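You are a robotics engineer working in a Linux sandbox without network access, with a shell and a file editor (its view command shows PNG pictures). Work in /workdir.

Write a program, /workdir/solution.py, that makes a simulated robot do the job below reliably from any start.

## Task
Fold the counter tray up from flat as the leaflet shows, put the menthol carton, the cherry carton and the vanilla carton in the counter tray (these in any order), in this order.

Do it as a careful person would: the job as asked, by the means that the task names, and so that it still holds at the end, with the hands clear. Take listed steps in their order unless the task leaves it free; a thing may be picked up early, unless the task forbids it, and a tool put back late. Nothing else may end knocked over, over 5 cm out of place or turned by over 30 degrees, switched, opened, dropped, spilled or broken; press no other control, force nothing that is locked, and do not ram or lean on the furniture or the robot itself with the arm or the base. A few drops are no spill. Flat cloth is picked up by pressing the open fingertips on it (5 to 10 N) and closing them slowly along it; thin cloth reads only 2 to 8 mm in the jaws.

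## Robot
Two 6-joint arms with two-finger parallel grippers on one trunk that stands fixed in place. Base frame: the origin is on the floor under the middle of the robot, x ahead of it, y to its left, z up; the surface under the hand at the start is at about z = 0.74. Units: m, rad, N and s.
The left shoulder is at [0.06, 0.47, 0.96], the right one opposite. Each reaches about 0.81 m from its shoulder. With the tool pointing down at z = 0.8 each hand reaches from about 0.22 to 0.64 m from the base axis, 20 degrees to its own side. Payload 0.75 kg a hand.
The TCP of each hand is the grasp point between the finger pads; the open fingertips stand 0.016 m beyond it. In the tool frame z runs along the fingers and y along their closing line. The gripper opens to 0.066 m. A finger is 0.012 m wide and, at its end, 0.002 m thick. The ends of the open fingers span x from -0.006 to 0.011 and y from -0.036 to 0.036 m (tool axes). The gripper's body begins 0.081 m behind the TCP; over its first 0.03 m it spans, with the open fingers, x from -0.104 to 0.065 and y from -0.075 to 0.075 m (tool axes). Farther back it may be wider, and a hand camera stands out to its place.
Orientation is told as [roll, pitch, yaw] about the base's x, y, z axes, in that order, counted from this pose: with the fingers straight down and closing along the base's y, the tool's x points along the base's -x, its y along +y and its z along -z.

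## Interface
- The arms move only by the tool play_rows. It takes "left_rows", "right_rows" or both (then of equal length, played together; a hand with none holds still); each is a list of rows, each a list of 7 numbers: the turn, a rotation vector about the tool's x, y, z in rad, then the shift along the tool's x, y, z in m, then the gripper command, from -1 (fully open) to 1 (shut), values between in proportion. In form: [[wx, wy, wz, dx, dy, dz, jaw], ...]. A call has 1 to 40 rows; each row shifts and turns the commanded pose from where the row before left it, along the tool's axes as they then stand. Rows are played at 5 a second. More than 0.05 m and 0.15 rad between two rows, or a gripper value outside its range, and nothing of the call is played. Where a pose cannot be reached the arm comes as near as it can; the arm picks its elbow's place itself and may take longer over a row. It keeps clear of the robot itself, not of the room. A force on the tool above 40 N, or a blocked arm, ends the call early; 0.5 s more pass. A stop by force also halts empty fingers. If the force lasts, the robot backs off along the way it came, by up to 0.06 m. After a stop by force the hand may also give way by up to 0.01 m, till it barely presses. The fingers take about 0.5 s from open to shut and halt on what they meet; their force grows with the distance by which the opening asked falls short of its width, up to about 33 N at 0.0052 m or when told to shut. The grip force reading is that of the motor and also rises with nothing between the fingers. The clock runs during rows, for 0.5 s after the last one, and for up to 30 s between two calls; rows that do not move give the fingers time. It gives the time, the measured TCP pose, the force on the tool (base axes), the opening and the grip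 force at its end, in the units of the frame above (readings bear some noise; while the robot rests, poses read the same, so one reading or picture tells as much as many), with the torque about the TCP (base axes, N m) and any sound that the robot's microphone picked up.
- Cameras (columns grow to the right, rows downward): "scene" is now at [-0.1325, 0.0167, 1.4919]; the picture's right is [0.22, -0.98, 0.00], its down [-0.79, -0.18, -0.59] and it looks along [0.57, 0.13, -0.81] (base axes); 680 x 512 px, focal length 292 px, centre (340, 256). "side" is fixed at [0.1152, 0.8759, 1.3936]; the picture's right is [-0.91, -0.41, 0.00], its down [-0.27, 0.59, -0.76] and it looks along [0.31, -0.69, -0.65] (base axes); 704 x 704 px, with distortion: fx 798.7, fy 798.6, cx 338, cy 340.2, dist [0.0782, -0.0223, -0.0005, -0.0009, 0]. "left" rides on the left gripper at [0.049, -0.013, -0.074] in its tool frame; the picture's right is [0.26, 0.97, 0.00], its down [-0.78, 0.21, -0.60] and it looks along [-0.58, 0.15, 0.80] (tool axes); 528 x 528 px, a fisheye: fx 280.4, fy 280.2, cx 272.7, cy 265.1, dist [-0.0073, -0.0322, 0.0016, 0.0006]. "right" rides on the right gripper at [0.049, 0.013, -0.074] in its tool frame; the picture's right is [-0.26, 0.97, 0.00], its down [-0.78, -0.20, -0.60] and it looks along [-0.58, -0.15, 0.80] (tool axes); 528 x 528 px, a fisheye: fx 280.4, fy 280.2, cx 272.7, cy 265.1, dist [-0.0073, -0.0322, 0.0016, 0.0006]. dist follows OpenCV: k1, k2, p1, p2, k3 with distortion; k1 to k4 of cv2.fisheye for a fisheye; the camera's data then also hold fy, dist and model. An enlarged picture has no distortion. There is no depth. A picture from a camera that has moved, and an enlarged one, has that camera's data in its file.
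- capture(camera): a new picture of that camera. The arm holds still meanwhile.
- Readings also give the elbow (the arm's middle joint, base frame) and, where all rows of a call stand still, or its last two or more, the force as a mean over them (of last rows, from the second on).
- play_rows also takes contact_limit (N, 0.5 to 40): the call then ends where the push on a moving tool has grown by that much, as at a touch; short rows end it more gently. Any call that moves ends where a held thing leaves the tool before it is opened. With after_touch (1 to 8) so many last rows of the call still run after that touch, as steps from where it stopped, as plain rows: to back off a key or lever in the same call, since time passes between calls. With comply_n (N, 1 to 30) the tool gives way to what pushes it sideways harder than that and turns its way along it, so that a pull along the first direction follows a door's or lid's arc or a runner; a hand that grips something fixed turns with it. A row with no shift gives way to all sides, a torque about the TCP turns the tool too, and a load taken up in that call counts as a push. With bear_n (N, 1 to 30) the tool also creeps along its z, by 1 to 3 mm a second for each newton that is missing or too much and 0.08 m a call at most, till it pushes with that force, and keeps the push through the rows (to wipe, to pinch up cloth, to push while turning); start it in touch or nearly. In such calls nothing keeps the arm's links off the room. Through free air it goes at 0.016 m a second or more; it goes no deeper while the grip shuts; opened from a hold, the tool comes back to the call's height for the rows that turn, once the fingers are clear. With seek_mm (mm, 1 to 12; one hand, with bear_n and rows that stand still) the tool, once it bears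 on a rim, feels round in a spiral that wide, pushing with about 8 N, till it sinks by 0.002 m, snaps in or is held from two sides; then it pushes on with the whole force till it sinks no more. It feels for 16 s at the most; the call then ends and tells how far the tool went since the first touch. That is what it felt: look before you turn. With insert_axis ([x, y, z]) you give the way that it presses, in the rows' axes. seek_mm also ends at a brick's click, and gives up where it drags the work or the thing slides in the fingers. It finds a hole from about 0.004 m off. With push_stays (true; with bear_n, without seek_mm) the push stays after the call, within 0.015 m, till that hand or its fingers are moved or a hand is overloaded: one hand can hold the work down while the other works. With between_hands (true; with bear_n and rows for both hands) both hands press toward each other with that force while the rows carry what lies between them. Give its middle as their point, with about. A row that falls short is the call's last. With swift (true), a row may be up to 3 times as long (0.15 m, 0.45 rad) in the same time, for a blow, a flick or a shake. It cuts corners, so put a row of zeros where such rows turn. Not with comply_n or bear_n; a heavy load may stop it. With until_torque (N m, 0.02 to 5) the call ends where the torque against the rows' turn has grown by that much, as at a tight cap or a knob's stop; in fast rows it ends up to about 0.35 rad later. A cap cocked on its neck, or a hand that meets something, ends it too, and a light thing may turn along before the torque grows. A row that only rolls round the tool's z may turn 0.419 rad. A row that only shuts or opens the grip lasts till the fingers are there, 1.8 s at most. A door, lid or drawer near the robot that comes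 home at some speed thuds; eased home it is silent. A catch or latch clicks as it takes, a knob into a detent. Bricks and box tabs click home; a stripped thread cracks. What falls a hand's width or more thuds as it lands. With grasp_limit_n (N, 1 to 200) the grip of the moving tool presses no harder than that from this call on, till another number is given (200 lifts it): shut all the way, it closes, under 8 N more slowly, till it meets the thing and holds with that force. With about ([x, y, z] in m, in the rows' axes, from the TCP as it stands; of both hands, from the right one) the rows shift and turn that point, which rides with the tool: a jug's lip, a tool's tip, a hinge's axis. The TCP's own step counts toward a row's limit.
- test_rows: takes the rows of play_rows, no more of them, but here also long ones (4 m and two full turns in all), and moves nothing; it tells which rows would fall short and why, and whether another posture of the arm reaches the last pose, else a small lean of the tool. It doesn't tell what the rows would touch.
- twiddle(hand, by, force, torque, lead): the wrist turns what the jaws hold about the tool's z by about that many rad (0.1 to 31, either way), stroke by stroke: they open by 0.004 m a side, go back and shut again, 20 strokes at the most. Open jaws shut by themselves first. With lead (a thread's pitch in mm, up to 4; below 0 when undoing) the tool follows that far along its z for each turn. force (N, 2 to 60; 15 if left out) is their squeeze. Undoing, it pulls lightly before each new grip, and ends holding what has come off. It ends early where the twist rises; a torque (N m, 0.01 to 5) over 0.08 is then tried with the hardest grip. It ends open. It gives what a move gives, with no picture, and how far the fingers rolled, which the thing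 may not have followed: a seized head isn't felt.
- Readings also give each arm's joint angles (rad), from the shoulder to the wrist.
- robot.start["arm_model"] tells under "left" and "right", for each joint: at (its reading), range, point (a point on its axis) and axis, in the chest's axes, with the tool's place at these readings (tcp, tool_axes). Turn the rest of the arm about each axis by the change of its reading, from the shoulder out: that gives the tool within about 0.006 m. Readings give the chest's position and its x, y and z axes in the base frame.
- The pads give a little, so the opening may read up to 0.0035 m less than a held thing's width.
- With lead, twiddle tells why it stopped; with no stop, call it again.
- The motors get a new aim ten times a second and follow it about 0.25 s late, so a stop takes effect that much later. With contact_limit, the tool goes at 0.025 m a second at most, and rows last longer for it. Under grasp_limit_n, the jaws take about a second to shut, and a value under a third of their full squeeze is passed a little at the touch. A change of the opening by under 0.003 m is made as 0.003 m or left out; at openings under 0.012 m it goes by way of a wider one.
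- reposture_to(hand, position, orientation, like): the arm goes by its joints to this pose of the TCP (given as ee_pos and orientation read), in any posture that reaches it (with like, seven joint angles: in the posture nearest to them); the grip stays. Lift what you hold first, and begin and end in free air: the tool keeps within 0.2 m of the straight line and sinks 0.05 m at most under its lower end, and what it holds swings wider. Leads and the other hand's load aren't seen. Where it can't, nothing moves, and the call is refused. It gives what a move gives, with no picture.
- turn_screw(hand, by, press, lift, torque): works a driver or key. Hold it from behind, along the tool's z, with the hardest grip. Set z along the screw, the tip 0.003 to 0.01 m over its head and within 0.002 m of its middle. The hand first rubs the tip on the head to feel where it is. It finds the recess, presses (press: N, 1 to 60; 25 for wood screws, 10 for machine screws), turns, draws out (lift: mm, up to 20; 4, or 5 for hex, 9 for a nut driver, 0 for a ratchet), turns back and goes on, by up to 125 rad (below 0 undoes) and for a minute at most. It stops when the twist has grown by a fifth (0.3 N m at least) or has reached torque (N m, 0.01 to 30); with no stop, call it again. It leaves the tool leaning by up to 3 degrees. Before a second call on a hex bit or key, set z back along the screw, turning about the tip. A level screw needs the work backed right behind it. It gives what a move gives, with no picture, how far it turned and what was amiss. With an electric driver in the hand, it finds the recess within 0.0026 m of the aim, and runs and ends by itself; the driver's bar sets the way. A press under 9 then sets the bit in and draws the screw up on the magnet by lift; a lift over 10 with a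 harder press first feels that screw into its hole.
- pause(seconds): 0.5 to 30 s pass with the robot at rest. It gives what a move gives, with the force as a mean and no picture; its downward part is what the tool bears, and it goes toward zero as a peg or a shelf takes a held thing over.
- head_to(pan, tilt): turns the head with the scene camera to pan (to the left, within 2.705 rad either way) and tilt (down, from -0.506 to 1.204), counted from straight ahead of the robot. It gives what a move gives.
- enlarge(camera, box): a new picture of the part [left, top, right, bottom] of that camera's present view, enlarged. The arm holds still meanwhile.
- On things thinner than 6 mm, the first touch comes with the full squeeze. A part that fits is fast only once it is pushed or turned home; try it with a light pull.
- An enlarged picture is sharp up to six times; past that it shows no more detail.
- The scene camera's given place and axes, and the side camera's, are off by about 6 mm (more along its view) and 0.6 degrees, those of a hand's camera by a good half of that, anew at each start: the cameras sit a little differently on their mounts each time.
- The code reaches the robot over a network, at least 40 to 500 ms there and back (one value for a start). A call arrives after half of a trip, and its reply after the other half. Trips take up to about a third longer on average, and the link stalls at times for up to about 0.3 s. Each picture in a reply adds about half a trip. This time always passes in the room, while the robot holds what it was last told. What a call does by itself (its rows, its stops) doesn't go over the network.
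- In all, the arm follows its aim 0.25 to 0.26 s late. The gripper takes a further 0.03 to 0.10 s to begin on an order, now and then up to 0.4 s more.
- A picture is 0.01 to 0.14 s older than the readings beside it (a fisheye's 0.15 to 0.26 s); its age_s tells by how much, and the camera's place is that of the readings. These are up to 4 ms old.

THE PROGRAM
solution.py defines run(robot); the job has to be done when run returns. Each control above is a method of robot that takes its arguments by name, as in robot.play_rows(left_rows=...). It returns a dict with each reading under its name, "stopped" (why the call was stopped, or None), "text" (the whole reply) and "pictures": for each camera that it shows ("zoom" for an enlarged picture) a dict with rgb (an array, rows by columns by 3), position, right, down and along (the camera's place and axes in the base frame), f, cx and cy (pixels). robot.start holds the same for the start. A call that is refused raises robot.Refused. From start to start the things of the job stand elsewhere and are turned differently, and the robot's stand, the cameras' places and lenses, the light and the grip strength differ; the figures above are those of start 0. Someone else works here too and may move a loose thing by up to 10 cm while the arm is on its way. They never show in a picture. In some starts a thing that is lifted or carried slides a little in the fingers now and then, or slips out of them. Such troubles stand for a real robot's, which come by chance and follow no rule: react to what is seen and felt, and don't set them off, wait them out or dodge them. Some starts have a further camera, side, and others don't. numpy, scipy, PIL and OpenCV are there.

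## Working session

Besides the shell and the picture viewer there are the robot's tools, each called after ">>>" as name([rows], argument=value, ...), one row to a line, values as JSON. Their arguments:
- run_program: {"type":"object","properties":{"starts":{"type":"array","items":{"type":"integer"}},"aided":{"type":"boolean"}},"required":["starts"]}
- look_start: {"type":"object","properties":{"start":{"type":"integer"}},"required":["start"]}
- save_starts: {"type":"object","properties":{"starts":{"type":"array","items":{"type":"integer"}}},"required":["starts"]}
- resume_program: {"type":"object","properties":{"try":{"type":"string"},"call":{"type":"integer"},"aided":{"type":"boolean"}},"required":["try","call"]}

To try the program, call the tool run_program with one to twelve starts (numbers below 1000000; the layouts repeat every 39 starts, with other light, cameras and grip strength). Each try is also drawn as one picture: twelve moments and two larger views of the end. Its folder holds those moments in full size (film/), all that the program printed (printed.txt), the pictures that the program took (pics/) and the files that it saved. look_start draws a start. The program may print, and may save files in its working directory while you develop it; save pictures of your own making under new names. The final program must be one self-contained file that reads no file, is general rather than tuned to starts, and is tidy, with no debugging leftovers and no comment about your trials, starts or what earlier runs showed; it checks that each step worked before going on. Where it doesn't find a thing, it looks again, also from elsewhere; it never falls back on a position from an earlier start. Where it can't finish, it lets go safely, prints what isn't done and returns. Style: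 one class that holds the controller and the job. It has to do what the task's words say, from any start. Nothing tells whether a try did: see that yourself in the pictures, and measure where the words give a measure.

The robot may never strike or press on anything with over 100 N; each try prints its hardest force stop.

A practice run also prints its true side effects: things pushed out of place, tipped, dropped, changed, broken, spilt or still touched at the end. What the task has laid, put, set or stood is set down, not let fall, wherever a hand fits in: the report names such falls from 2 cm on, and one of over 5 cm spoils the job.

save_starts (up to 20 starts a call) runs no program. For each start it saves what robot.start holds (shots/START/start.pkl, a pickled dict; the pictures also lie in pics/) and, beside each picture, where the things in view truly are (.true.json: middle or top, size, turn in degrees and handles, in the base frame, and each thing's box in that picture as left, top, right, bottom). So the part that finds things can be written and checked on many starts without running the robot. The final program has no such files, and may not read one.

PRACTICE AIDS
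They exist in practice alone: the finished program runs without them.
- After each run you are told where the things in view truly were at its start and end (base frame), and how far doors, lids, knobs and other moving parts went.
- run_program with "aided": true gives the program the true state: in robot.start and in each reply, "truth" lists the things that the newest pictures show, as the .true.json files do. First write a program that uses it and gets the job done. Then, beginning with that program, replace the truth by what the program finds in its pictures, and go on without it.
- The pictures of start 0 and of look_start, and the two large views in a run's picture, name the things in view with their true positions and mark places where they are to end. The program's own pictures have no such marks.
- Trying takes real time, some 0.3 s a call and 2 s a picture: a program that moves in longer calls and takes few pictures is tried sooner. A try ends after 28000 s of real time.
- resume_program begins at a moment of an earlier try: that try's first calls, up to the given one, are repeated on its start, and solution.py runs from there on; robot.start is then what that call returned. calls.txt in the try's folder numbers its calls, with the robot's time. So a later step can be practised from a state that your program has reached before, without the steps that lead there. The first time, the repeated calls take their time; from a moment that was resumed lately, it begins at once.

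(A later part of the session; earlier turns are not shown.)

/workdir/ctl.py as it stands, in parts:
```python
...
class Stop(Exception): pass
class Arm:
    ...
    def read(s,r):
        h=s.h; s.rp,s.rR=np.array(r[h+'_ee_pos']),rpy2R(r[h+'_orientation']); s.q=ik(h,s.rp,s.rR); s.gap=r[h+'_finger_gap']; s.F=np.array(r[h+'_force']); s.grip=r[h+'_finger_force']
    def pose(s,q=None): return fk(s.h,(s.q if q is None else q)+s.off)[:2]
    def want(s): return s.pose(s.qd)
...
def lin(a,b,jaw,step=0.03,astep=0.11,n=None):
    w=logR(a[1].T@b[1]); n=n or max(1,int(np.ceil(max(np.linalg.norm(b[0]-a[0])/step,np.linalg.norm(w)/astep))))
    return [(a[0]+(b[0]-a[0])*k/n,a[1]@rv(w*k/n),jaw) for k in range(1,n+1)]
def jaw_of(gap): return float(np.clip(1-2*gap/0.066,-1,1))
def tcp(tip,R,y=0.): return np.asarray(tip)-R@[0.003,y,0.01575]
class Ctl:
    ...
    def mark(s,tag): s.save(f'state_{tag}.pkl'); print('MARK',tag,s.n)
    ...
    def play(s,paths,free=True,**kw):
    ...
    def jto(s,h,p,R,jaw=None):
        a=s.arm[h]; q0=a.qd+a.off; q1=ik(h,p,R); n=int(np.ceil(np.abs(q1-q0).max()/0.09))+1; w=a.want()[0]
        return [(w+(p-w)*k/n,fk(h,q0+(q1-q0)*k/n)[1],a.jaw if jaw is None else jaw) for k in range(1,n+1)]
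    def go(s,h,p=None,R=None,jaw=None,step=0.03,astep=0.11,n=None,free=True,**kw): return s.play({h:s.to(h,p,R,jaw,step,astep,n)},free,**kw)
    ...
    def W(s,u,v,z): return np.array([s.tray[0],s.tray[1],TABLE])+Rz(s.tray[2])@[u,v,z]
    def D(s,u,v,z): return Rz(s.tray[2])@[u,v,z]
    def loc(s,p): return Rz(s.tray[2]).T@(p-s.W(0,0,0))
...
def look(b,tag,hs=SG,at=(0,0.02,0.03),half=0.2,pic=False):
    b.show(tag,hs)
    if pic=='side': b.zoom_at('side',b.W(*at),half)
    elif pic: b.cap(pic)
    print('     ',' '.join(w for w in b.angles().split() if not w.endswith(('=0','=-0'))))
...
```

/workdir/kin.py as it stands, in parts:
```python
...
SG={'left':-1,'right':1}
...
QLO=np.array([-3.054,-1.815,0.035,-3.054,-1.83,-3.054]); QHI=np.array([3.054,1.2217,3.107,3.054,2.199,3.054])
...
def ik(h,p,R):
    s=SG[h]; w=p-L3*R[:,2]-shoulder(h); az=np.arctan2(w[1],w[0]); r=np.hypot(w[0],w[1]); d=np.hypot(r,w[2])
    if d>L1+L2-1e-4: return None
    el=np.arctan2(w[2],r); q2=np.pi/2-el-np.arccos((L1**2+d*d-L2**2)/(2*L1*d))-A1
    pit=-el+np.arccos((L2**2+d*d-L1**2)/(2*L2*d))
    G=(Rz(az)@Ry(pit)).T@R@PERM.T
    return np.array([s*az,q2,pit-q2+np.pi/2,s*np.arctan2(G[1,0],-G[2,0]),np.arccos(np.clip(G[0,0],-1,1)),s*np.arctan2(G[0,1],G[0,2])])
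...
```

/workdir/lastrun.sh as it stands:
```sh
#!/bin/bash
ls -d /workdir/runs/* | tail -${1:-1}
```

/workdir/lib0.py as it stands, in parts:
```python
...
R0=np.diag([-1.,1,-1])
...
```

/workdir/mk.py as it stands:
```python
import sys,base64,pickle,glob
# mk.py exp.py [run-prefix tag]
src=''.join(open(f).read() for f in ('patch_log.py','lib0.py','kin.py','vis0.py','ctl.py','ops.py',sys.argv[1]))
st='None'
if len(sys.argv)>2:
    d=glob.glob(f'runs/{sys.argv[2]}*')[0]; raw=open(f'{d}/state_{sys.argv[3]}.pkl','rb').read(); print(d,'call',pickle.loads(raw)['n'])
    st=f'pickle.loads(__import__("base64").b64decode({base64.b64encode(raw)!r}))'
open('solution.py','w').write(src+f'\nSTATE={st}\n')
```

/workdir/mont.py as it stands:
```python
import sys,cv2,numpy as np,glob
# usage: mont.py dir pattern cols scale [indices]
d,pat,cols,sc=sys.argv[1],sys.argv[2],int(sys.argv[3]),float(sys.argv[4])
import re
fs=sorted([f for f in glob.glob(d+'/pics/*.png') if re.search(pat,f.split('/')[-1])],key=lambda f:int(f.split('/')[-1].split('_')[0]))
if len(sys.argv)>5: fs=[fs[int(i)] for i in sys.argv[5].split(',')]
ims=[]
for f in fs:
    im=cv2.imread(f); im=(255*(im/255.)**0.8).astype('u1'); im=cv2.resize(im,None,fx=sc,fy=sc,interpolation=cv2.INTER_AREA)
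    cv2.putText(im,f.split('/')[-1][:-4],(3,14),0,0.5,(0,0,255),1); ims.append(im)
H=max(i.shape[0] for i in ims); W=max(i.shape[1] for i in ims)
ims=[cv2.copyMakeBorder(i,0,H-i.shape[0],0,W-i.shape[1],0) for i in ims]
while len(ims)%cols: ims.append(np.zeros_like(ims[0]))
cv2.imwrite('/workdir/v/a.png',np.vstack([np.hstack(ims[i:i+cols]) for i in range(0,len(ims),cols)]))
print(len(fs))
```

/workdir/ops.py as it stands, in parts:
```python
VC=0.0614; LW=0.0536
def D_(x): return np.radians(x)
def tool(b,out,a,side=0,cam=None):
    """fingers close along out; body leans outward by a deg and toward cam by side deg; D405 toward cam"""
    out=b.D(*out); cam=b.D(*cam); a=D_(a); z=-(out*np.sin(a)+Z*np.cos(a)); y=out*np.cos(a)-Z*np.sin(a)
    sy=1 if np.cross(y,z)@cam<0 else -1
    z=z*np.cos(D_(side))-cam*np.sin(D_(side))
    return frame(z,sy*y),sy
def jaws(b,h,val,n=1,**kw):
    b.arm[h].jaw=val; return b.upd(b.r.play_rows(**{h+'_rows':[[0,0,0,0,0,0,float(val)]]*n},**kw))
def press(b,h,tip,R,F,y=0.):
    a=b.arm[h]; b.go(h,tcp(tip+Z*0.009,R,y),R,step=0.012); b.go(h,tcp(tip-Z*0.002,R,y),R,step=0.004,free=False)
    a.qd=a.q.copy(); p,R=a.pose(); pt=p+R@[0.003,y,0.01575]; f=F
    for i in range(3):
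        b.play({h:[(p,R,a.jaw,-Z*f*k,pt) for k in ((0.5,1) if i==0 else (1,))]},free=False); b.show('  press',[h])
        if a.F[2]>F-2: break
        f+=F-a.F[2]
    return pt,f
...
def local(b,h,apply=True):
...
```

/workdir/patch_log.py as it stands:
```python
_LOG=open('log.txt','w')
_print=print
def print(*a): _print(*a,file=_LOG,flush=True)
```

```bash
cd /workdir; cut -c1-200 $(./lastrun.sh)/log.txt
```

```text
TRIAL 1 -2.3 25 11 18 0.001
local right 211 0.06 d [-0.6 -1.8 -1.3] w [-0.22  0.04  0.05] sd [0.1 0.1 0.2 1.1 0.6 0.4]
  press t=31.2 | r tip=[-85.6  82.5   3. ] e=[-0.1 -0.3 -0.2] a=0.3 F=[ 4.3  6.2 23.1] g=65.6 0.0
closed t=37.1 | r tip=[-85.2  84.6   3.1] e=[-2.2  0.2 -0.1] a=0.2 F=[-0.1  2.5 19.6] g=61.3 11.3
      [0.383, 0.014, 0.741] yaw 88.0 tilt 0
5 t=38.3 | r tip=[-85.8  84.4   6.9] e=[-2.8 -0.6 -0.6] a=0.2 F=[-7.8 -7.  16.1] g=60.8 10.6
      [0.383, 0.014, 0.741] yaw 88.0 tilt 0 bw=9
      z -0.6
N t=40.6 | r tip=[-85.4  85.8   6.8] e=[-4.1 -0.2 -0.6] a=0.6 F=[-7.5 -7.2 17.6] g=57.8 16.1
      [0.383, 0.014, 0.741] yaw 88.0 tilt 0 bw=9
      z -0.2
15 t=42.7 | r tip=[-89.2  79.2   4.6] e=[ 0.7 -3.9 -7.3] a=0.5 F=[-1.9 -4.6  9.2] g=4.1 0.0
      [0.373, 0.01, 0.742] yaw 87.0 tilt 0 lbe=1
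up t=45.0 | r tip=[-88.3  74.3  54. ] e=[ 0.9  0.6 -0. ] a=0.5 F=[ 7.  10.6 -2.3] g=65.6 0.1
      [0.373, 0.01, 0.741] yaw 87.0 tilt 0 lbe=1
TRIAL 1 -2.3 27 11 22 0.001
local right 203 0.06 d [12.4  1.6 -1.2] w [-0.22  0.08  1.43] sd [0.1 0.2 0.2 1.1 0.5 0.4]
  press t=49.9 | r tip=[-87.2  84.    3.2] e=[ 0.1 -0.2  0. ] a=0.3 F=[ 5.9  9.2 23.5] g=65.6 0.1
  press t=50.8 | r tip=[-87.2  84.    3.2] e=[ 0.1 -0.2  0. ] a=0.3 F=[ 4.9  7.5 27.3] g=65.6 0.0
closed t=57.1 | r tip=[-87.3  84.6   3.2] e=[-0.5 -0.3  0. ] a=0.3 F=[ 0.5  0.7 21.1] g=62.9 11.7
      [0.372, 0.01, 0.741] yaw 87.0 tilt 0 lbe=1
5 t=58.4 | r tip=[-87.4  84.6   7.4] e=[-3.1  0.1 -0.2] a=0.2 F=[-6.5 -6.4 20.5] g=62.6 10.6
      [0.372, 0.01, 0.741] yaw 87.0 tilt 0 bw=9 lbe=1
      z -0.1
N t=60.6 | r tip=[-86.8  87.7   6.9] e=[-6.   0.8 -0.7] a=0.7 F=[-6.2 -3.8 23.8] g=50.0 23.7
      [0.375, 0.01, 0.742] yaw 87.0 tilt 0 bw=8 lbe=1 low=1
      z -0.3
15 t=62.3 | r tip=[-90.2  82.4   4.2] e=[-0.5 -3.4 -7. ] a=0.2 F=[-3.  -6.1 15.3] g=0.0 16.7
      [0.36, 0.007, 0.742] yaw 86.0 tilt 0 lbe=1
up t=64.6 | r tip=[-89.9  79.8  54. ] e=[-1.5  0.2  0.3] a=0.6 F=[ 6.   8.9 -3.8] g=65.9 0.2
      [0.362, 0.007, 0.741] yaw 86.0 tilt 0 lbe=1
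TRIAL 1 -2.3 27 11 26 0
local right 196 0.07 d [12.5  1.8 -2. ] w [-0.25 -0.07  1.2 ] sd [0.1 0.2 0.2 1.3 0.6 0.5]
  press t=69.4 | r tip=[-88.4  85.2   2.1] e=[ 0.1 -0.1 -0.1] a=0.1 F=[ 2.7  6.6 23.9] g=65.9 0.5
  press t=70.3 | r tip=[-88.5  85.2   2.1] e=[ 0.1 -0.2 -0.1] a=0.2 F=[ 3.5  5.9 26.6] g=65.9 0.3
closed t=76.2 | r tip=[-88.8  84.4   2.3] e=[ 0.9 -0.6  0.1] a=0.4 F=[ 3.2  5.5 25.2] g=62.4 11.8
      [0.361, 0.008, 0.742] yaw 86.0 tilt 0 lbe=1
5 t=77.4 | r tip=[-89.   84.3   6. ] e=[-0.1 -0.4 -0.8] a=0.6 F=[-2.7 -5.7 19.4] g=62.1 11.0
      [0.361, 0.008, 0.741] yaw 86.0 tilt 0 bw=9 lbe=1
      z -0.5
N t=79.7 | r tip=[-92.4  80.9   3.4] e=[ 3.3 -3.8 -3.4] a=0.6 F=[ 1.5 -3.9 18. ] g=0.0 18.8
      [0.349, 0.005, 0.742] yaw 85.0 tilt 0 lbe=1 rbe=1
up t=81.5 | r tip=[-91.5  79.8  53.1] e=[-0.3  0.8 -0.2] a=0.1 F=[ 5.9  8.5 -3.9] g=65.9 0.0
      [0.35, 0.005, 0.741] yaw 85.0 tilt 0 lbe=1 rbe=1
MARK p1 48
TRIAL -1 -2.3 22 11 22 0.0
local right 144 0.05 d [14.5  4.9 -0.7] w [-0.13  0.32  1.06] sd [0.1 0.4 0.3 2.8 0.9 0.5]
  press t=90.3 | r tip=[-86.8 -85.8   3.4] e=[ 0.1 -0.  -0. ] a=0.0 F=[ 5.   3.7 17.7] g=65.9 0.0
  press t=91.2 | r tip=[-86.9 -85.8   3.4] e=[ 0.1 -0.1  0. ] a=0.1 F=[ 1.8  1.5 21.5] g=65.9 0.0
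closed t=97.1 | r tip=[-86.8 -83.7   3.2] e=[-1.9  0.2 -0.2] a=0.3 F=[ 3.6  2.7 20.8] g=61.6 8.9
      [0.35, 0.005, 0.741] yaw 85.0 tilt 0 lbe=1 rbe=1
5 t=98.9 | r tip=[-86.7 -83.5   7.2] e=[-0.   0.1 -0.2] a=0.2 F=[ 7.2  8.2 11.9] g=61.3 11.1
      [0.35, 0.005, 0.741] yaw 85.0 tilt 0 fw=8 lbe=1 rbe=1
      z -0.1
N t=101.1 | r tip=[-88.  -80.5   4.6] e=[-3.1 -0.8 -2.8] a=0.3 F=[1.5 3.3 8.6] g=0.0 17.2
      [0.356, 0.002, 0.742] yaw 87.0 tilt 0 lbe=1
up t=103.0 | r tip=[-87.6 -79.4  55.1] e=[0.2 0.3 0.5] a=0.3 F=[-2.3 -1.2 -4.8] g=65.6 0.0
      [0.354, 0.002, 0.741] yaw 87.0 tilt 0 lbe=1
TRIAL -1 -2.3 25 11 20 0.001
local right 155 0.04 d [-6.3 -0.1 -1.4] w [-0.06  0.43 -2.25] sd [0.1 0.4 0.2 2.6 0.7 0.5]
  press t=107.9 | r tip=[-87.8 -86.4   2.5] e=[0.4 0.2 0. ] a=0.4 F=[ 3.1  4.5 18.9] g=65.9 0.4
  press t=108.8 | r tip=[-87.9 -86.5   2.5] e=[0.5 0.1 0. ] a=0.4 F=[ 3.6  4.1 26.3] g=65.9 0.6
closed t=114.6 | r tip=[-87.9 -84.9   2.5] e=[-1.   0.2  0.1] a=0.5 F=[ 2.4  3.  28.3] g=61.8 8.7
      [0.354, 0.003, 0.741] yaw 87.0 tilt 0 lbe=1
5 t=115.9 | r tip=[-88.3 -84.2   6.8] e=[ 2.3 -0.5  0.1] a=0.5 F=[12.2  9.9 11.8] g=61.6 10.7
      [0.354, 0.003, 0.741] yaw 87.0 tilt 0 fw=9 lbe=1
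      z -0.0
N t=118.2 | r tip=[-88.4 -77.6   3.8] e=[-4.2 -0.2 -3. ] a=0.4 F=[2.5 3.4 8.4] g=0.0 19.3
      [0.363, 0.001, 0.742] yaw 89.0 tilt 0 lbe=1
up t=120.0 | r tip=[-88.  -77.   54.8] e=[0.7 0.3 1.1] a=0.5 F=[-1.1 -1.9 -4.5] g=65.9 0.2
      [0.361, 0.001, 0.741] yaw 88.0 tilt 0 lbe=1
MARK p2 70
```

```bash
cd /workdir; cat > e28.py <<'E'
def job(b):
    h='right'; a=b.arm[h]; sv=1; u=-0.088
    b.play({'left':b.jto('left',np.array([0.45,0.45,0.95]),R0)})
    out=(0,sv,0); T=lambda th:tool(b,out,-th,0,(SG[h],0,0))[0]; sy=tool(b,out,0,0,(SG[h],0,0))[1]
    c=lambda z:b.W(u,sv*0.085,z)
    b.play({h:b.jto(h,tcp(c(0.06),T(0)),T(0),-1)}); b.go(h,tcp(c(0.025),T(0)),T(0),step=0.012); jaws(b,h,-1,2); local(b,h)
    for th in (-8,-6,-4,-3,-2,-1,1,3):
        b.go(h,tcp(c(0.012),T(th)),T(th),step=0.012); b.go(h,tcp(c(-0.003+0.033*np.radians(abs(th+2.6))),T(th)),step=0.003,free=False)
        p,R=a.pose(); zz=[b.loc(p+R@[0.003,y,0.01575])[2]*1e3 for y in (-sy*0.033,sy*0.033)]
        print(th,'inner,outer',np.round(zz,2),a.F,b.last[h+'_wrist_torque'])
        if th==-2: local(b,h,False)
E
python3 mk.py e28.py 017 cal
```

```text
runs/017_start33 call 14
```

>>> resume_program(try="017_start33", call=14, aided=true)

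```text
start 33: the program ran to its end; ended at 49 s after 22 calls; force stops 0; side effects: ct tray is still touched; picture: runs/040_start33/film.png
truly, at the start (base frame, m): counter tray middle [0.383, 0.014, 0.741], turned 88.0 degrees; menthol carton middle [0.546, 0.413, 0.762], turned -117.0 degrees; counter tray inside top [0.379, 0.014, 0.743], turned 88.0 degrees; cherry carton middle [0.604, -0.29, 0.762], turned 134.0 degrees; vanilla carton middle [0.396, -0.309, 0.762], turned -142.0 degrees; counter tray right wall top middle [0.388, 0.186, 0.741], turned to 0.0 degrees (shut 90.0, open 0.0); counter tray right outer wall middle [0.387, 0.156, 0.741], turned to 0.0 degrees (shut 90.0, open 0.0); counter tray right inner wall middle [0.389, 0.216, 0.741], turned to 0.0 degrees (shut 90.0, open 0.0); counter tray right back ear middle [0.3, 0.156, 0.741], turned to 0.0 degrees (shut 90.0, open 0.0); counter tray right front ear middle [0.474, 0.151, 0.741], turned to 0.0 degrees (shut 90.0, open 0.0); counter tray back wall middle [0.295, 0.016, 0.741], turned to 0.0 degrees (shut 90.0, open 0.0); counter tray front wall middle [0.472, 0.012, 0.741], turned to 0.0 degrees (shut 90.0, open 0.0); counter tray left inner wall middle [0.378, -0.188, 0.741], turned to 0.0 degrees (shut 90.0, open 0.0); counter tray left wall top middle [0.379, -0.158, 0.741], turned to 0.0 degrees (shut 90.0, open 0.0); counter tray left outer wall middle [0.38, -0.129, 0.741], turned to 0.0 degrees (shut 90.0, open 0.0); counter tray left back ear middle [0.293, -0.123, 0.741], turned to 0.0 degrees (shut 90.0, open 0.0)
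truly, at the end (base frame, m): counter tray middle [0.387, 0.018, 0.741], turned 88.0 degrees; menthol carton middle [0.546, 0.413, 0.762], turned -117.0 degrees; counter tray inside top [0.383, 0.018, 0.743], turned 88.0 degrees; cherry carton middle [0.604, -0.29, 0.762], turned 134.0 degrees; vanilla carton middle [0.396, -0.309, 0.762], turned -142.0 degrees; counter tray left back ear middle [0.295, -0.119, 0.742], turned to 0.0 degrees (shut 90.0, open 0.0); counter tray back wall middle [0.299, 0.021, 0.741], turned to 0.0 degrees (shut 90.0, open 0.0); counter tray left outer wall middle [0.382, -0.125, 0.742], turned to 0.0 degrees (shut 90.0, open 0.0); counter tray left wall top middle [0.381, -0.155, 0.742], turned to -0.0 degrees (shut 90.0, open 0.0); counter tray left inner wall middle [0.38, -0.184, 0.742], turned to -0.0 degrees (shut 90.0, open 0.0); counter tray left front ear middle [0.469, -0.125, 0.742], turned to 0.0 degrees (shut 90.0, open 0.0); counter tray front wall middle [0.475, 0.015, 0.741], turned to -0.0 degrees (shut 90.0, open 0.0); counter tray right back ear middle [0.305, 0.16, 0.741], turned to 0.0 degrees (shut 90.0, open 0.0); counter tray right outer wall middle [0.391, 0.16, 0.741], turned to 0.0 degrees (shut 90.0, open 0.0); counter tray right wall top middle [0.392, 0.19, 0.741], turned to 0.0 degrees (shut 90.0, open 0.0); counter tray right front ear middle [0.478, 0.154, 0.741], turned to 0.0 degrees (shut 90.0, open 0.0)
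truly, parts that move: counter tray right wall top turns from 90 (shut) to 0 (open) degrees: 0 at the start, 0 to 0 on the way, 0 at the end; counter tray right outer wall turns from 90 (shut) to 0 (open) degrees: 0 at the start, 0 to 0 on the way, 0 at the end; counter tray right inner wall turns from 90 (shut) to 0 (open) degrees: 0 at the start, 0 to 0 on the way, 0 at the end; counter tray right back ear turns from 90 (shut) to 0 (open) degrees: 0 at the start, 0 to 0 on the way, 0 at the end; counter tray right front ear turns from 90 (shut) to 0 (open) degrees: 0 at the start, 0 to 0 on the way, 0 at the end; counter tray back wall turns from 90 (shut) to 0 (open) degrees: 0 at the start, 0 to 0 on the way, 0 at the end; counter tray front wall turns from 90 (shut) to 0 (open) degrees: 0 at the start, 0 to 0 on the way, -0 at the end; counter tray left inner wall turns from 90 (shut) to 0 (open) degrees: 0 at the start, 0 to 0 on the way, -0 at the end
```

```bash
cd /workdir; cut -c1-200 $(./lastrun.sh)/log.txt; head -12 runs/017_start33/log.txt | cut -c1-150;  grep -E "^(off|tray)" runs/017_start33/log.txt | tail -3
```

```text
local right 202 0.06 d [-0.2 -2.1 -1.5] w [-0.2   0.04  0.  ] sd [0.1 0.1 0.2 1.1 0.6 0.4]
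-8 inner,outer [10.94  1.38] [-3.7 -7.8 16. ] [-0.16, 0.53, 0.1]
-6 inner,outer [8.39 1.34] [-6.1 -9.7 15.1] [-0.38, 0.62, 0.2]
-4 inner,outer [5.84 1.15] [-5.9 -7.4 14.2] [-0.29, 0.54, 0.12]
-3 inner,outer [4.7  1.21] [-7.7 -9.3 14.8] [-0.41, 0.62, 0.18]
-2 inner,outer [4.12 1.41] [ -6.8 -10.5  12.1] [-0.33, -0.19, -0.1]
local right 179 0.06 d [-1.  -1.7 -1.9] w [-0.22  0.02  0.18] sd [0.1 0.1 0.2 1.1 0.6 0.4]
-1 inner,outer [4.15 2.53] [-5.2 -5.6 10.7] [-0.31, -0.13, -0.1]
1 inner,outer [4.21 5.09] [-4.6 -5.8 10.3] [-0.31, -0.13, -0.09]
3 inner,outer [4.03 7.17] [-5.6 -7.7 10.6] [-0.32, -0.17, -0.06]
mount left [ 5.4 -1.  -8.1 -0.6  1.7 -3.3] 56
mount right [-1.  -1.6  0.2 -0.1 -1.6 -2.4] 58
cal t=4.2 | l tip=[148.2   3.8 114.9] e=[-0.8 -0.1  0.6] a=0.4 F=[-4.8  5.2  0.7] g=65.9 0.1 | r tip=[-149.5    4.1  114.2] e=[-1.1 -0.9 -0.1] a=0.2 F
view left 181 0.07 [ 5.2 -2.   3.6]
view right 122 0.06 [ 7.4  7.6 -2.4]
off [-0.47 -0.05 -0.34  1.65  1.   -1.2 ] [ 5.4 -1.  -8.2 -0.4  2.1 -3.2]
off [ 0.62 -0.05  0.2  -1.73 -2.04  0.63] [-1.  -1.5  0.2 -0.1 -2.  -2.4]
tray [0.3864 0.0113 1.5706] res [0.   0.18 0.06 0.19 0.03 0.01]
cal t=8.0 | l tip=[137.4  30.9  74.8] e=[1.1 0.  0.5] a=0.4 F=[ 6.8 -6.  -3.4] g=65.9 0.1 | r tip=[-136.    30.8   75. ] e=[1.2 1.3 0.7] a=0.4 F=[ 6.6
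view left 219 0.07 [-0.2  0.9 -1.3]
view right 211 0.06 [-2.4 -1.6  1.2]
off [-0.72 -0.15 -0.07  1.67  0.7  -2.07] [ 5.4 -1.2 -8.1 -1.6  2.4 -3.9]
off [-0.75 -0.09 -0.17  1.61  0.82 -2.2 ] [ 5.4 -1.  -8.1 -0.3  1.8 -3.1]
off [ 0.79 -0.17  0.23 -1.72 -1.85  1.67] [-0.9 -1.6  0.3 -0.9 -3.5 -2.9]
tray [0.3857 0.0131 1.5571] res [0.59 0.78 0.51 0.67 0.15 0.36]
```

```bash
cd /workdir
cat e22.py; cut -c1-230 runs/031_start33/log.txt | head -30
```

```text
def job(b):
    h='left'; a=b.arm[h]; g=0.03; jw=jaw_of(g); v=0.083; sy=1; U=0.11245; L=0.0565
    R=lean(b,10,0,(1,0,0)); Rh=lean(b,-35,0,(1,0,0))
    b.play({h:b.jto(h,tcp(b.W(U+L+.006,v,0.06),R,sy*g/2),R,jw),'right':b.jto('right',tcp(b.W(0.0,v,0.06),Rh),Rh,0.98)})
    b.press('right',b.W(0.0,v,0.003),Rh,18)
    b.go(h,tcp(b.W(U+L+.006,v,0.008),R,sy*g/2),step=0.012); b.go(h,tcp(b.W(U+L+.006,v,-0.002),R,sy*g/2),step=0.004,free=False); look(b,'beside')
    a.qd=a.q.copy(); p0,R=a.pose(); tip=b.loc(p0+R@[0.003,sy*g/2,0.01575]); z0=tip[2]; print(tip)
    def P(x,r,N,T,ln=10):
        R=lean(b,ln,0,(1,0,0)); t=b.W(U+r*np.cos(x),v,z0+r*np.sin(x)); return (tcp(t,R,sy*g/2),R,jw,b.D(-N*np.cos(x)-T*np.sin(x),0,-N*np.sin(x)+T*np.cos(x)-2*(x==0)),t)
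    N=6
    b.play({h:[P(0,L+.003,0,0),P(0,L,0,0),P(0,L-.001,3,0),P(0,L-.002,N,0),P(0,L-.002,N,0)]},free=False); look(b,'push'); b.mark('push')
    p=0
    for x in (8,16,24,32,40):
        b.play({h:[P(y,L-.002,N,min(2,np.degrees(y)*.1)) for y in np.radians(np.linspace(p,x,4)[1:])]},free=False); p=x; look(b,f'lift {x}',[h])
    b.play({h:[P(np.radians(40),L+k,0,0) for k in (0,.005,.012)]},free=False); look(b,'off',[h])
    b.play({h:[P(np.radians(x),L+.01,0,0) for x in (30,20,10,3,0)]},free=False); look(b,'down',[h]); b.mark('down')
    if b.thing('counter tray right back ear')['now']<2: return
    def arc(a0,a1,r=0.046): b.play({h:[P(np.radians(x),r,0,0,30) for x in np.linspace(a0,a1,int(abs(a1-a0)/6)+2)[1:]]},free=False)
    b.play({h:[P(0.02,L+.01,0,0,l) for l in (15,20,25,30)]+[P(0,r,0,0,30) for r in (0.058,0.052,0.046)]},free=False); look(b,'under',[h])
    p=0
    for x in (45,5,60,10,90,20,120,40,150,60,165,60):
        arc(p,x); p=x; look(b,f'push {x}',[h],pic='side' if x in(90,165) else 0)
    for i in range(2): b.upd(b.r.pause(seconds=20)); print(b.angles())
    b.mark('w90')
  touch t=24.3 | l tip=[41.6 13.1  6.7] e=[ 1.8 -3.2  6.7] a=1.0 F=[-9.6 10.2 10.9] g=0.0 19.1
  press t=25.4 | l tip=[41.4 12.9  6.3] e=[ 0.1 -0.2 -0.4] a=0.2 F=[ 3.4 -3.  17.6] g=0.0 19.3
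beside t=28.3 | l tip=[41.5 12.8  6.3] e=[ 0.2 -0.1 -0.4] a=0.3 F=[ 3.5 -1.5 19.1] g=0.0 18.8 | r tip=[ 30.  101.7   7.2] e=[ 1.5 -0.1  6.1] a=0.3 F=[-1.3 -2.9 14.1] g=36.2 0.0
      [0.385, 0.012, 0.741] yaw 89.0 tilt 0
[0.03   0.1194 0.004 ]
push t=30.4 | l tip=[44.1  6.3  6.2] e=[ 6.5  2.5 -0.4] a=1.3 F=[ 4.9  0.  13.9] g=0.0 18.8 | r tip=[24.7 80.9  7.6] e=[11.4 -5.4  0.4] a=1.1 F=[-18.  -12.8   4.1] g=38.3 5.1
      [0.398, 0.013, 0.741] yaw 91.0 tilt 0 row=1
MARK push 21
lift 6 t=31.6 | l tip=[44.2  6.1  6.1] e=[ 6.7  2.6 -0.5] a=1.3 F=[ 5.1  0.1 16.3] g=0.0 18.9 | r tip=[24.5 80.3 10.2] e=[11.7 -5.5 -2.1] a=1.0 F=[-13.4  -1.8  -7.1] g=38.3 5.8
      [0.399, 0.013, 0.741] yaw 91.0 tilt 0 bw=3 row=1
lift 12 t=32.9 | l tip=[44.5  5.7  6. ] e=[ 7.1  3.  -0.6] a=1.3 F=[ 5.8  0.7 16.5] g=0.0 19.0 | r tip=[17.3 52.4 25.9] e=[ 38.5 -13.2   8.5] a=3.2 F=[ 2.3  4.7 -3.9] g=35.9 0.0
      [0.4, 0.014, 0.741] yaw 91.0 tilt 0 row=1
lift 18 t=34.2 | l tip=[44.5  5.8  6. ] e=[ 7.   3.  -0.6] a=1.3 F=[ 5.6  0.4 17.4] g=0.0 18.8 | r tip=[17.1 50.  29.4] e=[ 39.5 -13.4   7.1] a=3.2 F=[-0.8 -1.7 -5.3] g=35.9 0.1
      [0.4, 0.014, 0.741] yaw 91.0 tilt 0 row=1
lift 24 t=35.4 | l tip=[44.5  5.8  6. ] e=[ 7.   3.  -0.6] a=1.3 F=[ 4.5 -0.3 17.2] g=0.0 18.0 | r tip=[17.  47.1 34.3] e=[ 40.5 -13.7   7.3] a=3.8 F=[-0.2  0.7 -4.5] g=35.9 0.2
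      [0.4, 0.014, 0.741] yaw 91.0 tilt 0 row=1
lift 30 t=36.7 | l tip=[44.6  5.8  5.9] e=[ 7.   3.  -0.6] a=1.3 F=[ 4.2  0.1 17.6] g=0.0 19.4 | r tip=[14.9 44.4 36.3] e=[ 41.  -15.6   4.7] a=3.5 F=[-1.1 -2.2 -4.4] g=35.9 0.0
      [0.4, 0.014, 0.741] yaw 91.0 tilt 0 row=1
lift 36 t=38.0 | l tip=[44.6  5.9  5.9] e=[ 6.9  3.  -0.6] a=1.3 F=[ 5.2  1.  18.7] g=0.0 18.8 | r tip=[14.2 43.3 38.3] e=[ 39.2 -16.3   2.5] a=3.4 F=[-2.5 -3.5 -4.5] g=35.9 0.1
      [0.4, 0.014, 0.741] yaw 91.0 tilt 0 row=1
lift 42 t=39.2 | l tip=[44.6  5.9  5.9] e=[ 6.9  3.  -0.6] a=1.3 F=[ 4.1 -0.5 17.9] g=0.0 18.7 | r tip=[14.5 40.3 45.1] e=[ 39.1 -15.9   5.3] a=3.2 F=[-3.3 -4.2 -3.4] g=35.9 0.0
      [0.4, 0.014, 0.741] yaw 91.0 tilt 0 row=1
off t=40.5 | l tip=[44.6  5.9  5.9] e=[ 6.9  3.  -0.6] a=1.3 F=[ 4.3 -0.4 17. ] g=0.0 19.3 | r tip=[29.7 94.3 54.4] e=[ 1.  -0.2  0.6] a=0.3 F=[ 6.4 14.7 -4.1] g=35.9 0.1
      [0.4, 0.014, 0.741] yaw 91.0 tilt 0 row=1
down t=42.2 | l tip=[44.6  6.   5.9] e=[ 6.8  3.  -0.6] a=1.3 F=[ 3.6  0.4 18.1] g=0.0 18.7 | r tip=[ 29.9 108.    8.8] e=[ 1.3 -0.1  0.4] a=0.3 F=[0.6 2.8 2.7] g=35.9 0.0
      [0.4, 0.014, 0.741] yaw 91.0 tilt 0 row=1
MARK down 30
```

```bash
cd /workdir; cat >> ops.py <<'E'
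def feas(h,path,m=0.06):
    for p,R,*_ in path:
        q=ik(h,p,R)
        if q is None or (q>QHI-m).any() or (q<QLO+m).any() or q[4]<0.15: return False
    return True
def sidelean(h,fun,opts=(0,5,10,15,20,25,30,35,40)):
    for s in opts:
        if feas(h,fun(s)): print('side lean',h,s); return s
    raise Stop('no lean '+h)
def holder(b,h,u,v,P,y=(0,1,0),a=0):
    inw=(SG[h],0,0); T=lambda s:tool(b,y,a,-s,inw)[0]
    s=sidelean(h,lambda s:[(tcp(b.W(u,v,z),T(s)),T(s)) for z in (0,0.05)]); R=T(s)
    b.play({h:b.jto(h,tcp(b.W(u,v,0.06),R),R,0.98)})
    pt,f=press(b,h,b.W(u,v,0.003),R,P); p,R=b.arm[h].want()
    return lambda F=np.zeros(3):(p,R,0.98,-Z*f+F,pt)
def e2(b,u,v,z): return b.W(u,v,z)
def nearwall(b,hp,hh,u):
    a=b.arm[hp]; out=(0,1,0); inw=(SG[hp],0,0); g=0.046; sy=tool(b,out,0,0,inw)[1]; T=lambda al,s=0:tool(b,out,al,-s,inw)[0]; LE=0.1764
    dirv=lambda x:b.D(0,np.cos(D_(x)),np.sin(D_(x))); jw=jaw_of(g)
    b.play({hp:b.jto(hp,tcp(b.W(u,0.121,0.06),T(10),sy*g/2),T(10),jw)})
    b.go(hp,tcp(b.W(u,0.121,0.025),T(10),sy*g/2),step=0.012); local(b,hp)
    H=holder(b,hh,u,-0.074,21)
    b.go(hp,tcp(b.W(u,0.120,0.008),T(10),sy*g/2),step=0.012); b.go(hp,tcp(b.W(u,0.120,-0.002),T(10),sy*g/2),step=0.004,free=False); look(b,'beside')
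    a.qd=a.q.copy(); p0,R=a.pose(); z0=b.loc(p0+R@[0.003,sy*g/2,0.01575])[2]; C=b.W(u,-VC,z0+0.0003)
    def fold(psi,chi,s,F=0,gap=0.,jaw=1):
        R=T(90-chi,s); t=b.W(u,-VC,z0+0.0015)+dirv(psi)*2*VC+dirv(chi)*0.017; return (tcp(t,R,sy*gap/2),R,jaw,-Z*F,t)
    S=sidelean(hp,lambda s:[fold(0,135,s),fold(0,75,s),fold(45,50,s)])
    def P(psi,r,N,Tn,al=10,d=0,s=0):
        R=T(al,s); e=C+dirv(psi)*r; t=e+R[:,2]*d; return (tcp(t,R,sy*(g/2+0.096*d)),R,jw,-N*dirv(psi)+Tn*dirv(psi+90),e)
    N=7; V=b.D(0,1,0)
    b.play({hp:[P(0,LE+.003,0,0),P(0,LE,0,-1),P(0,LE-.001,N/2,-1),P(0,LE-.002,N,-1),P(0,LE-.002,N,0)],hh:[H(),H(),H(V*N/4),H(V*N/2)]},free=False); look(b,'push')
    I=np.interp; p=0
    def L(x): n=I(x,[0,14,30],[N,N,0]); return P(x,LE-0.002*n/N,n,min(2.5,x*.2),I(x,[0,8,45],[10,10,40]),I(x,[0,20,45],[0,0,.037]),I(x,[0,15,45],[0,0,S]))
    for x in (5,12,20,32,45):
        xs=np.linspace(p,x,int((x-p)/2)+2)[1:]
        b.play({hp:[L(y) for y in xs],hh:[H(V*I(y,[0,14,30],[N,N,0])/2) for y in xs]},free=False); p=x; look(b,f'lift {x}',pic='side' if x in(20,45) else 0)
    b.mark('lifted')
    b.play({hp:[fold(45,50,S,0,x,jaw_of(x)) if 0 else (tcp(fold(45,47,S)[4],T(43,S),sy*(x/2-0.0015)),T(43,S),jaw_of(x)) for x in (0.036,0.026,0.016,0.006)]+[fold(45,47,S)]*3},free=False); look(b,'fork',pic='side')
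    B=b.arm[hh]; p,R=B.want(); b.play({hh:[(p+Z*0.002,R,0.98)]+lin((p,R),(p+Z*0.03+V*-0.015,R),0.98,0.012)},free=False); b.go(hh,b.W(-SG[hh]*0.15,-0.06,0.2)); look(b,'holder off')
    p=(45,47)
    for x in ((25,60),(0,75),(0,95),(0,115),(0,128),(0,136)):
        b.play({hp:[fold(*y,S,I(y[1],[50,130],[2,9])) for y in np.linspace(p,x,7)[1:]]},free=False); p=x; look(b,f'fold {x}',[hp],pic='side' if x[1] in(75,136) else 0)
    b.play({hp:[fold(0,y,S,2) for y in np.linspace(136,72,13)[1:]]+[fold(0,72,S,jaw=jaw_of(0.024))]*2},free=False)
    b.go(hp,a.want()[0]+dirv(72)*0.07,step=0.015); look(b,'done',[hp],pic='side')
E
cat > e29.py <<'E'
def job(b):
    nearwall(b,'right','left',0.03); b.mark('near')
E
python3 mk.py e29.py 017 cal
```

```text
runs/017_start33 call 14
```

>>> resume_program(try="017_start33", call=14, aided=true)

```text
start 33: the program ran to its end; ended at 35 s after 10 calls; force stops 0; side effects: ct tray front is still touched; picture: runs/041_start33/film.png
truly, at the start (base frame, m): counter tray middle [0.383, 0.014, 0.741], turned 88.0 degrees; menthol carton middle [0.546, 0.413, 0.762], turned -117.0 degrees; counter tray inside top [0.379, 0.014, 0.743], turned 88.0 degrees; cherry carton middle [0.604, -0.29, 0.762], turned 134.0 degrees; vanilla carton middle [0.396, -0.309, 0.762], turned -142.0 degrees; counter tray right wall top middle [0.388, 0.186, 0.741], turned to 0.0 degrees (shut 90.0, open 0.0); counter tray right outer wall middle [0.387, 0.156, 0.741], turned to 0.0 degrees (shut 90.0, open 0.0); counter tray right inner wall middle [0.389, 0.216, 0.741], turned to 0.0 degrees (shut 90.0, open 0.0); counter tray right back ear middle [0.3, 0.156, 0.741], turned to 0.0 degrees (shut 90.0, open 0.0); counter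 tray right front ear middle [0.474, 0.151, 0.741], turned to 0.0 degrees (shut 90.0, open 0.0); counter tray back wall middle [0.295, 0.016, 0.741], turned to 0.0 degrees (shut 90.0, open 0.0); counter tray front wall middle [0.472, 0.012, 0.741], turned to 0.0 degrees (shut 90.0, open 0.0); counter tray left inner wall middle [0.378, -0.188, 0.741], turned to 0.0 degrees (shut 90.0, open 0.0); counter tray left wall top middle [0.379, -0.158, 0.741], turned to 0.0 degrees (shut 90.0, open 0.0); counter tray left outer wall middle [0.38, -0.129, 0.741], turned to 0.0 degrees (shut 90.0, open 0.0); counter tray left back ear middle [0.293, -0.123, 0.741], turned to 0.0 degrees (shut 90.0, open 0.0)
truly, at the end (base frame, m): counter tray middle [0.384, 0.013, 0.742], turned 88.0 degrees; menthol carton middle [0.546, 0.413, 0.762], turned -117.0 degrees; counter tray inside top [0.38, 0.013, 0.743], turned 88.0 degrees; cherry carton middle [0.604, -0.29, 0.762], turned 134.0 degrees; vanilla carton middle [0.396, -0.309, 0.762], turned -142.0 degrees; counter tray front wall middle [0.472, 0.011, 0.741], turned to 0.0 degrees (shut 90.0, open 0.0); counter tray back wall middle [0.296, 0.015, 0.742], turned to -0.0 degrees (shut 90.0, open 0.0); counter tray right back ear middle [0.301, 0.155, 0.742], turned to -0.0 degrees (shut 90.0, open 0.0); counter tray right front ear middle [0.475, 0.15, 0.742], turned to 0.1 degrees (shut 90.0, open 0.0); counter tray right outer wall middle [0.388, 0.155, 0.742], turned to 0.0 degrees (shut 90.0, open 0.0); counter tray right wall top middle [0.389, 0.185, 0.742], turned to -0.0 degrees (shut 90.0, open 0.0); counter tray left front ear middle [0.467, -0.129, 0.742], turned to 0.1 degrees (shut 90.0, open 0.0); counter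 tray left back ear middle [0.294, -0.124, 0.742], turned to -0.0 degrees (shut 90.0, open 0.0); counter tray right inner wall middle [0.39, 0.215, 0.742], turned to -0.0 degrees (shut 90.0, open 0.0); counter tray left outer wall middle [0.38, -0.129, 0.742], turned to 0.0 degrees (shut 90.0, open 0.0); counter tray left wall top middle [0.38, -0.159, 0.742], turned to -0.0 degrees (shut 90.0, open 0.0)
truly, parts that move: counter tray right wall top turns from 90 (shut) to 0 (open) degrees: 0 at the start, 0 to 0 on the way, -0 at the end; counter tray right outer wall turns from 90 (shut) to 0 (open) degrees: 0 at the start, 0 to 0 on the way, 0 at the end; counter tray right inner wall turns from 90 (shut) to 0 (open) degrees: 0 at the start, 0 to 0 on the way, -0 at the end; counter tray right back ear turns from 90 (shut) to 0 (open) degrees: 0 at the start, 0 to 0 on the way, -0 at the end; counter tray right front ear turns from 90 (shut) to 0 (open) degrees: 0 at the start, 0 to 0.1 on the way, 0.1 at the end; counter tray back wall turns from 90 (shut) to 0 (open) degrees: 0 at the start, 0 to 0 on the way, -0 at the end; counter tray front wall turns from 90 (shut) to 0 (open) degrees: 0 at the start, 0 to 0 on the way, 0 at the end; counter tray left inner wall turns from 90 (shut) to 0 (open) degrees: 0 at the start, 0 to 0 on the way, 0 at the end
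```

```bash
cd /workdir; cut -c1-220 $(./lastrun.sh)/log.txt; python3 mont.py $(./lastrun.sh) zoom 3 0.55
```

```text
local right 132 0.04 d [-1.4 -5.1 -2.1] w [-0.29  0.35  0.29] sd [0.6 0.2 0.4 1.7 1.3 0.9]
side lean left 0
  press t=31.6 | l tip=[ 29.9 -74.3   4.8] e=[ 0.2 -0.3 -0. ] a=0.2 F=[-6.9  8.4 14.1] g=0.0 18.1
  press t=32.5 | l tip=[ 29.9 -74.4   4.6] e=[ 0.3 -0.3 -0.2] a=0.2 F=[ 8.  -8.3 22.9] g=0.0 17.7
beside t=34.8 | l tip=[ 29.9 -74.4   4.6] e=[ 0.3 -0.3 -0.2] a=0.2 F=[ 6.9 -6.9 22.8] g=0.0 18.2 | r tip=[29.6 97.6  6.1] e=[-0.1 -0.3  4.1] a=0.3 F=[ -6.4 -15.3   7.2] g=46.2 0.9
      [0.384, 0.013, 0.742] yaw 88.0 tilt 0
STOP no lean rightTraceback (most recent call last):
  File "/workdir/mont.py", line 11, in <module>
    H=max(i.shape[0] for i in ims); W=max(i.shape[1] for i in ims)
ValueError: max() iterable argument is empty
```

View /workdir/v/a.png

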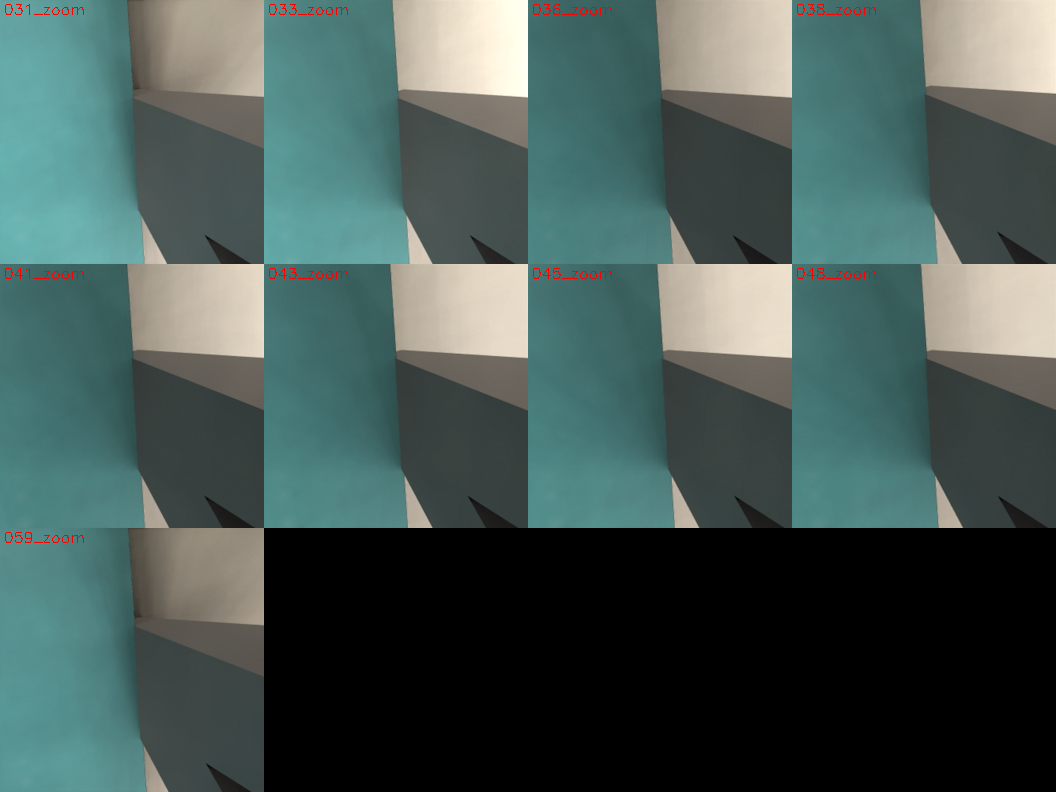

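```bash
cd /workdir; cat > off.py <<'E'
for f in ('lib0.py','kin.py','vis0.py','ctl.py','ops.py'): exec(open(f).read())
class B(Ctl):
    def __init__(s,tray): s.tray=np.array(tray)
E
cat > t1.py <<'E'
exec(open('off.py').read())
b=B([0.384,0.013,np.radians(88)])
out=(0,1,0); inw=(1,0,0)
dirv=lambda x:b.D(0,np.cos(D_(x)),np.sin(D_(x)))
for u in (0.03,-0.06):
  for s in (0,15,30,40):
    for psi,chi in ((45,50),(0,75),(0,100),(0,135)):
        R=tool(b,out,90-chi,-s,inw)[0]; t=b.W(u,-VC,0.003)+dirv(psi)*2*VC+dirv(chi)*0.017
        print(u,s,psi,chi,ik('right',tcp(t,R),R))
E
python3 t1.py
```

```text
0.03 0 45 50 [ 1.2906  0.8389  1.0991 -0.7578  1.1366  0.0631]
0.03 0 0 75 [ 1.1978  0.966   0.9924 -0.2761  1.1101 -0.2238]
0.03 0 0 100 [ 1.0387  1.211   0.4842  0.1534  1.5307 -0.5098]
0.03 0 0 135 None
0.03 15 45 50 [ 1.2546  0.6701  1.4427 -0.8996  0.7342  0.2249]
0.03 15 0 75 [ 1.158   0.7969  1.3575 -0.226   0.657  -0.2563]
0.03 15 0 100 [ 0.9921  0.9364  1.0596  0.3296  1.0297 -0.6753]
0.03 15 0 135 None
0.03 30 45 50 [ 1.1929  0.5765  1.6873 -1.3234  0.3761  0.6169]
0.03 30 0 75 [ 1.1052  0.7164  1.609   0.0217  0.2364 -0.5208]
0.03 30 0 100 [ 0.9445  0.8225  1.3708  0.6794  0.6976 -1.0198]
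0.03 30 0 135 [ 0.7851  1.1921  0.8157  0.9393  1.3573 -0.8533]
0.03 40 45 50 [ 1.1376  0.5541  1.8043 -2.1748  0.2512  1.4247]
0.03 40 0 75 [ 1.0639  0.707   1.7282  1.7734  0.1183 -2.2982]
0.03 40 0 100 [ 0.9145  0.7939  1.5208  1.0866  0.5764 -1.4281]
0.03 40 0 135 [ 0.766   1.0919  1.0883  1.1288  1.1817 -1.0626]
-0.06 0 45 50 [ 1.2428  0.5655  1.62   -0.8704  0.9353  0.2382]
-0.06 0 0 75 [ 1.1348  0.6941  1.5386 -0.3282  0.832  -0.1883]
-0.06 0 0 100 [ 0.9565  0.8244  1.2601  0.1593  1.158  -0.6508]
-0.06 0 0 135 [ 0.7822  1.3421  0.4368  0.5772  1.9043 -0.7151]
-0.06 15 45 50 [ 1.1928  0.4436  1.8664 -1.1183  0.5863  0.4539]
-0.06 15 0 75 [ 1.0797  0.5852  1.7868 -0.2673  0.4313 -0.2668]
-0.06 15 0 100 [ 0.894   0.7013  1.533   0.4003  0.8365 -0.8786]
-0.06 15 0 135 [ 0.7195  1.085   0.9868  0.7169  1.5238 -0.9148]
-0.06 30 45 50 [ 1.109   0.3813  2.0579 -1.8769  0.3197  1.1411]
-0.06 30 0 75 [ 1.0064  0.5443  1.9776  0.9494  0.0728 -1.5306]
-0.06 30 0 100 [ 0.8283  0.642   1.7477  0.8623  0.6169 -1.347 ]
-0.06 30 0 135 [ 0.6645  0.9662  1.3032  0.9434  1.2854 -1.1332]
-0.06 40 45 50 [ 1.0346  0.3797  2.1494 -2.7722  0.3473  1.9652]
-0.06 40 0 75 [ 0.9492  0.5599  2.0687  2.3771  0.2792 -3.0072]
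-0.06 40 0 100 [ 0.7854  0.6404  1.8594  1.3017  0.5891 -1.7998]
-0.06 40 0 135 [ 0.6349  0.9228  1.4711  1.1391  1.1812 -1.3169]
```

```bash
cd /workdir; python3 - <<'E'
s=open('ops.py').read()
s=s.replace("[fold(0,135,s),fold(0,75,s),fold(45,50,s)]","[fold(0,112,s),fold(0,75,s),fold(45,50,s)]")
s=s.replace("((25,60),(0,75),(0,95),(0,115),(0,128),(0,136))","((25,60),(0,75),(0,95),(0,112))").replace("x[1] in(75,136)","x[1] in(75,112)").replace("np.linspace(136,72,13)","np.linspace(112,66,10)").replace("fold(0,72,S,jaw","fold(0,66,S,jaw").replace("dirv(72)*0.07","dirv(66)*0.06")
open('ops.py','w').write(s)
E
python3 mk.py e29.py 017 cal
```

```text
runs/017_start33 call 14
```

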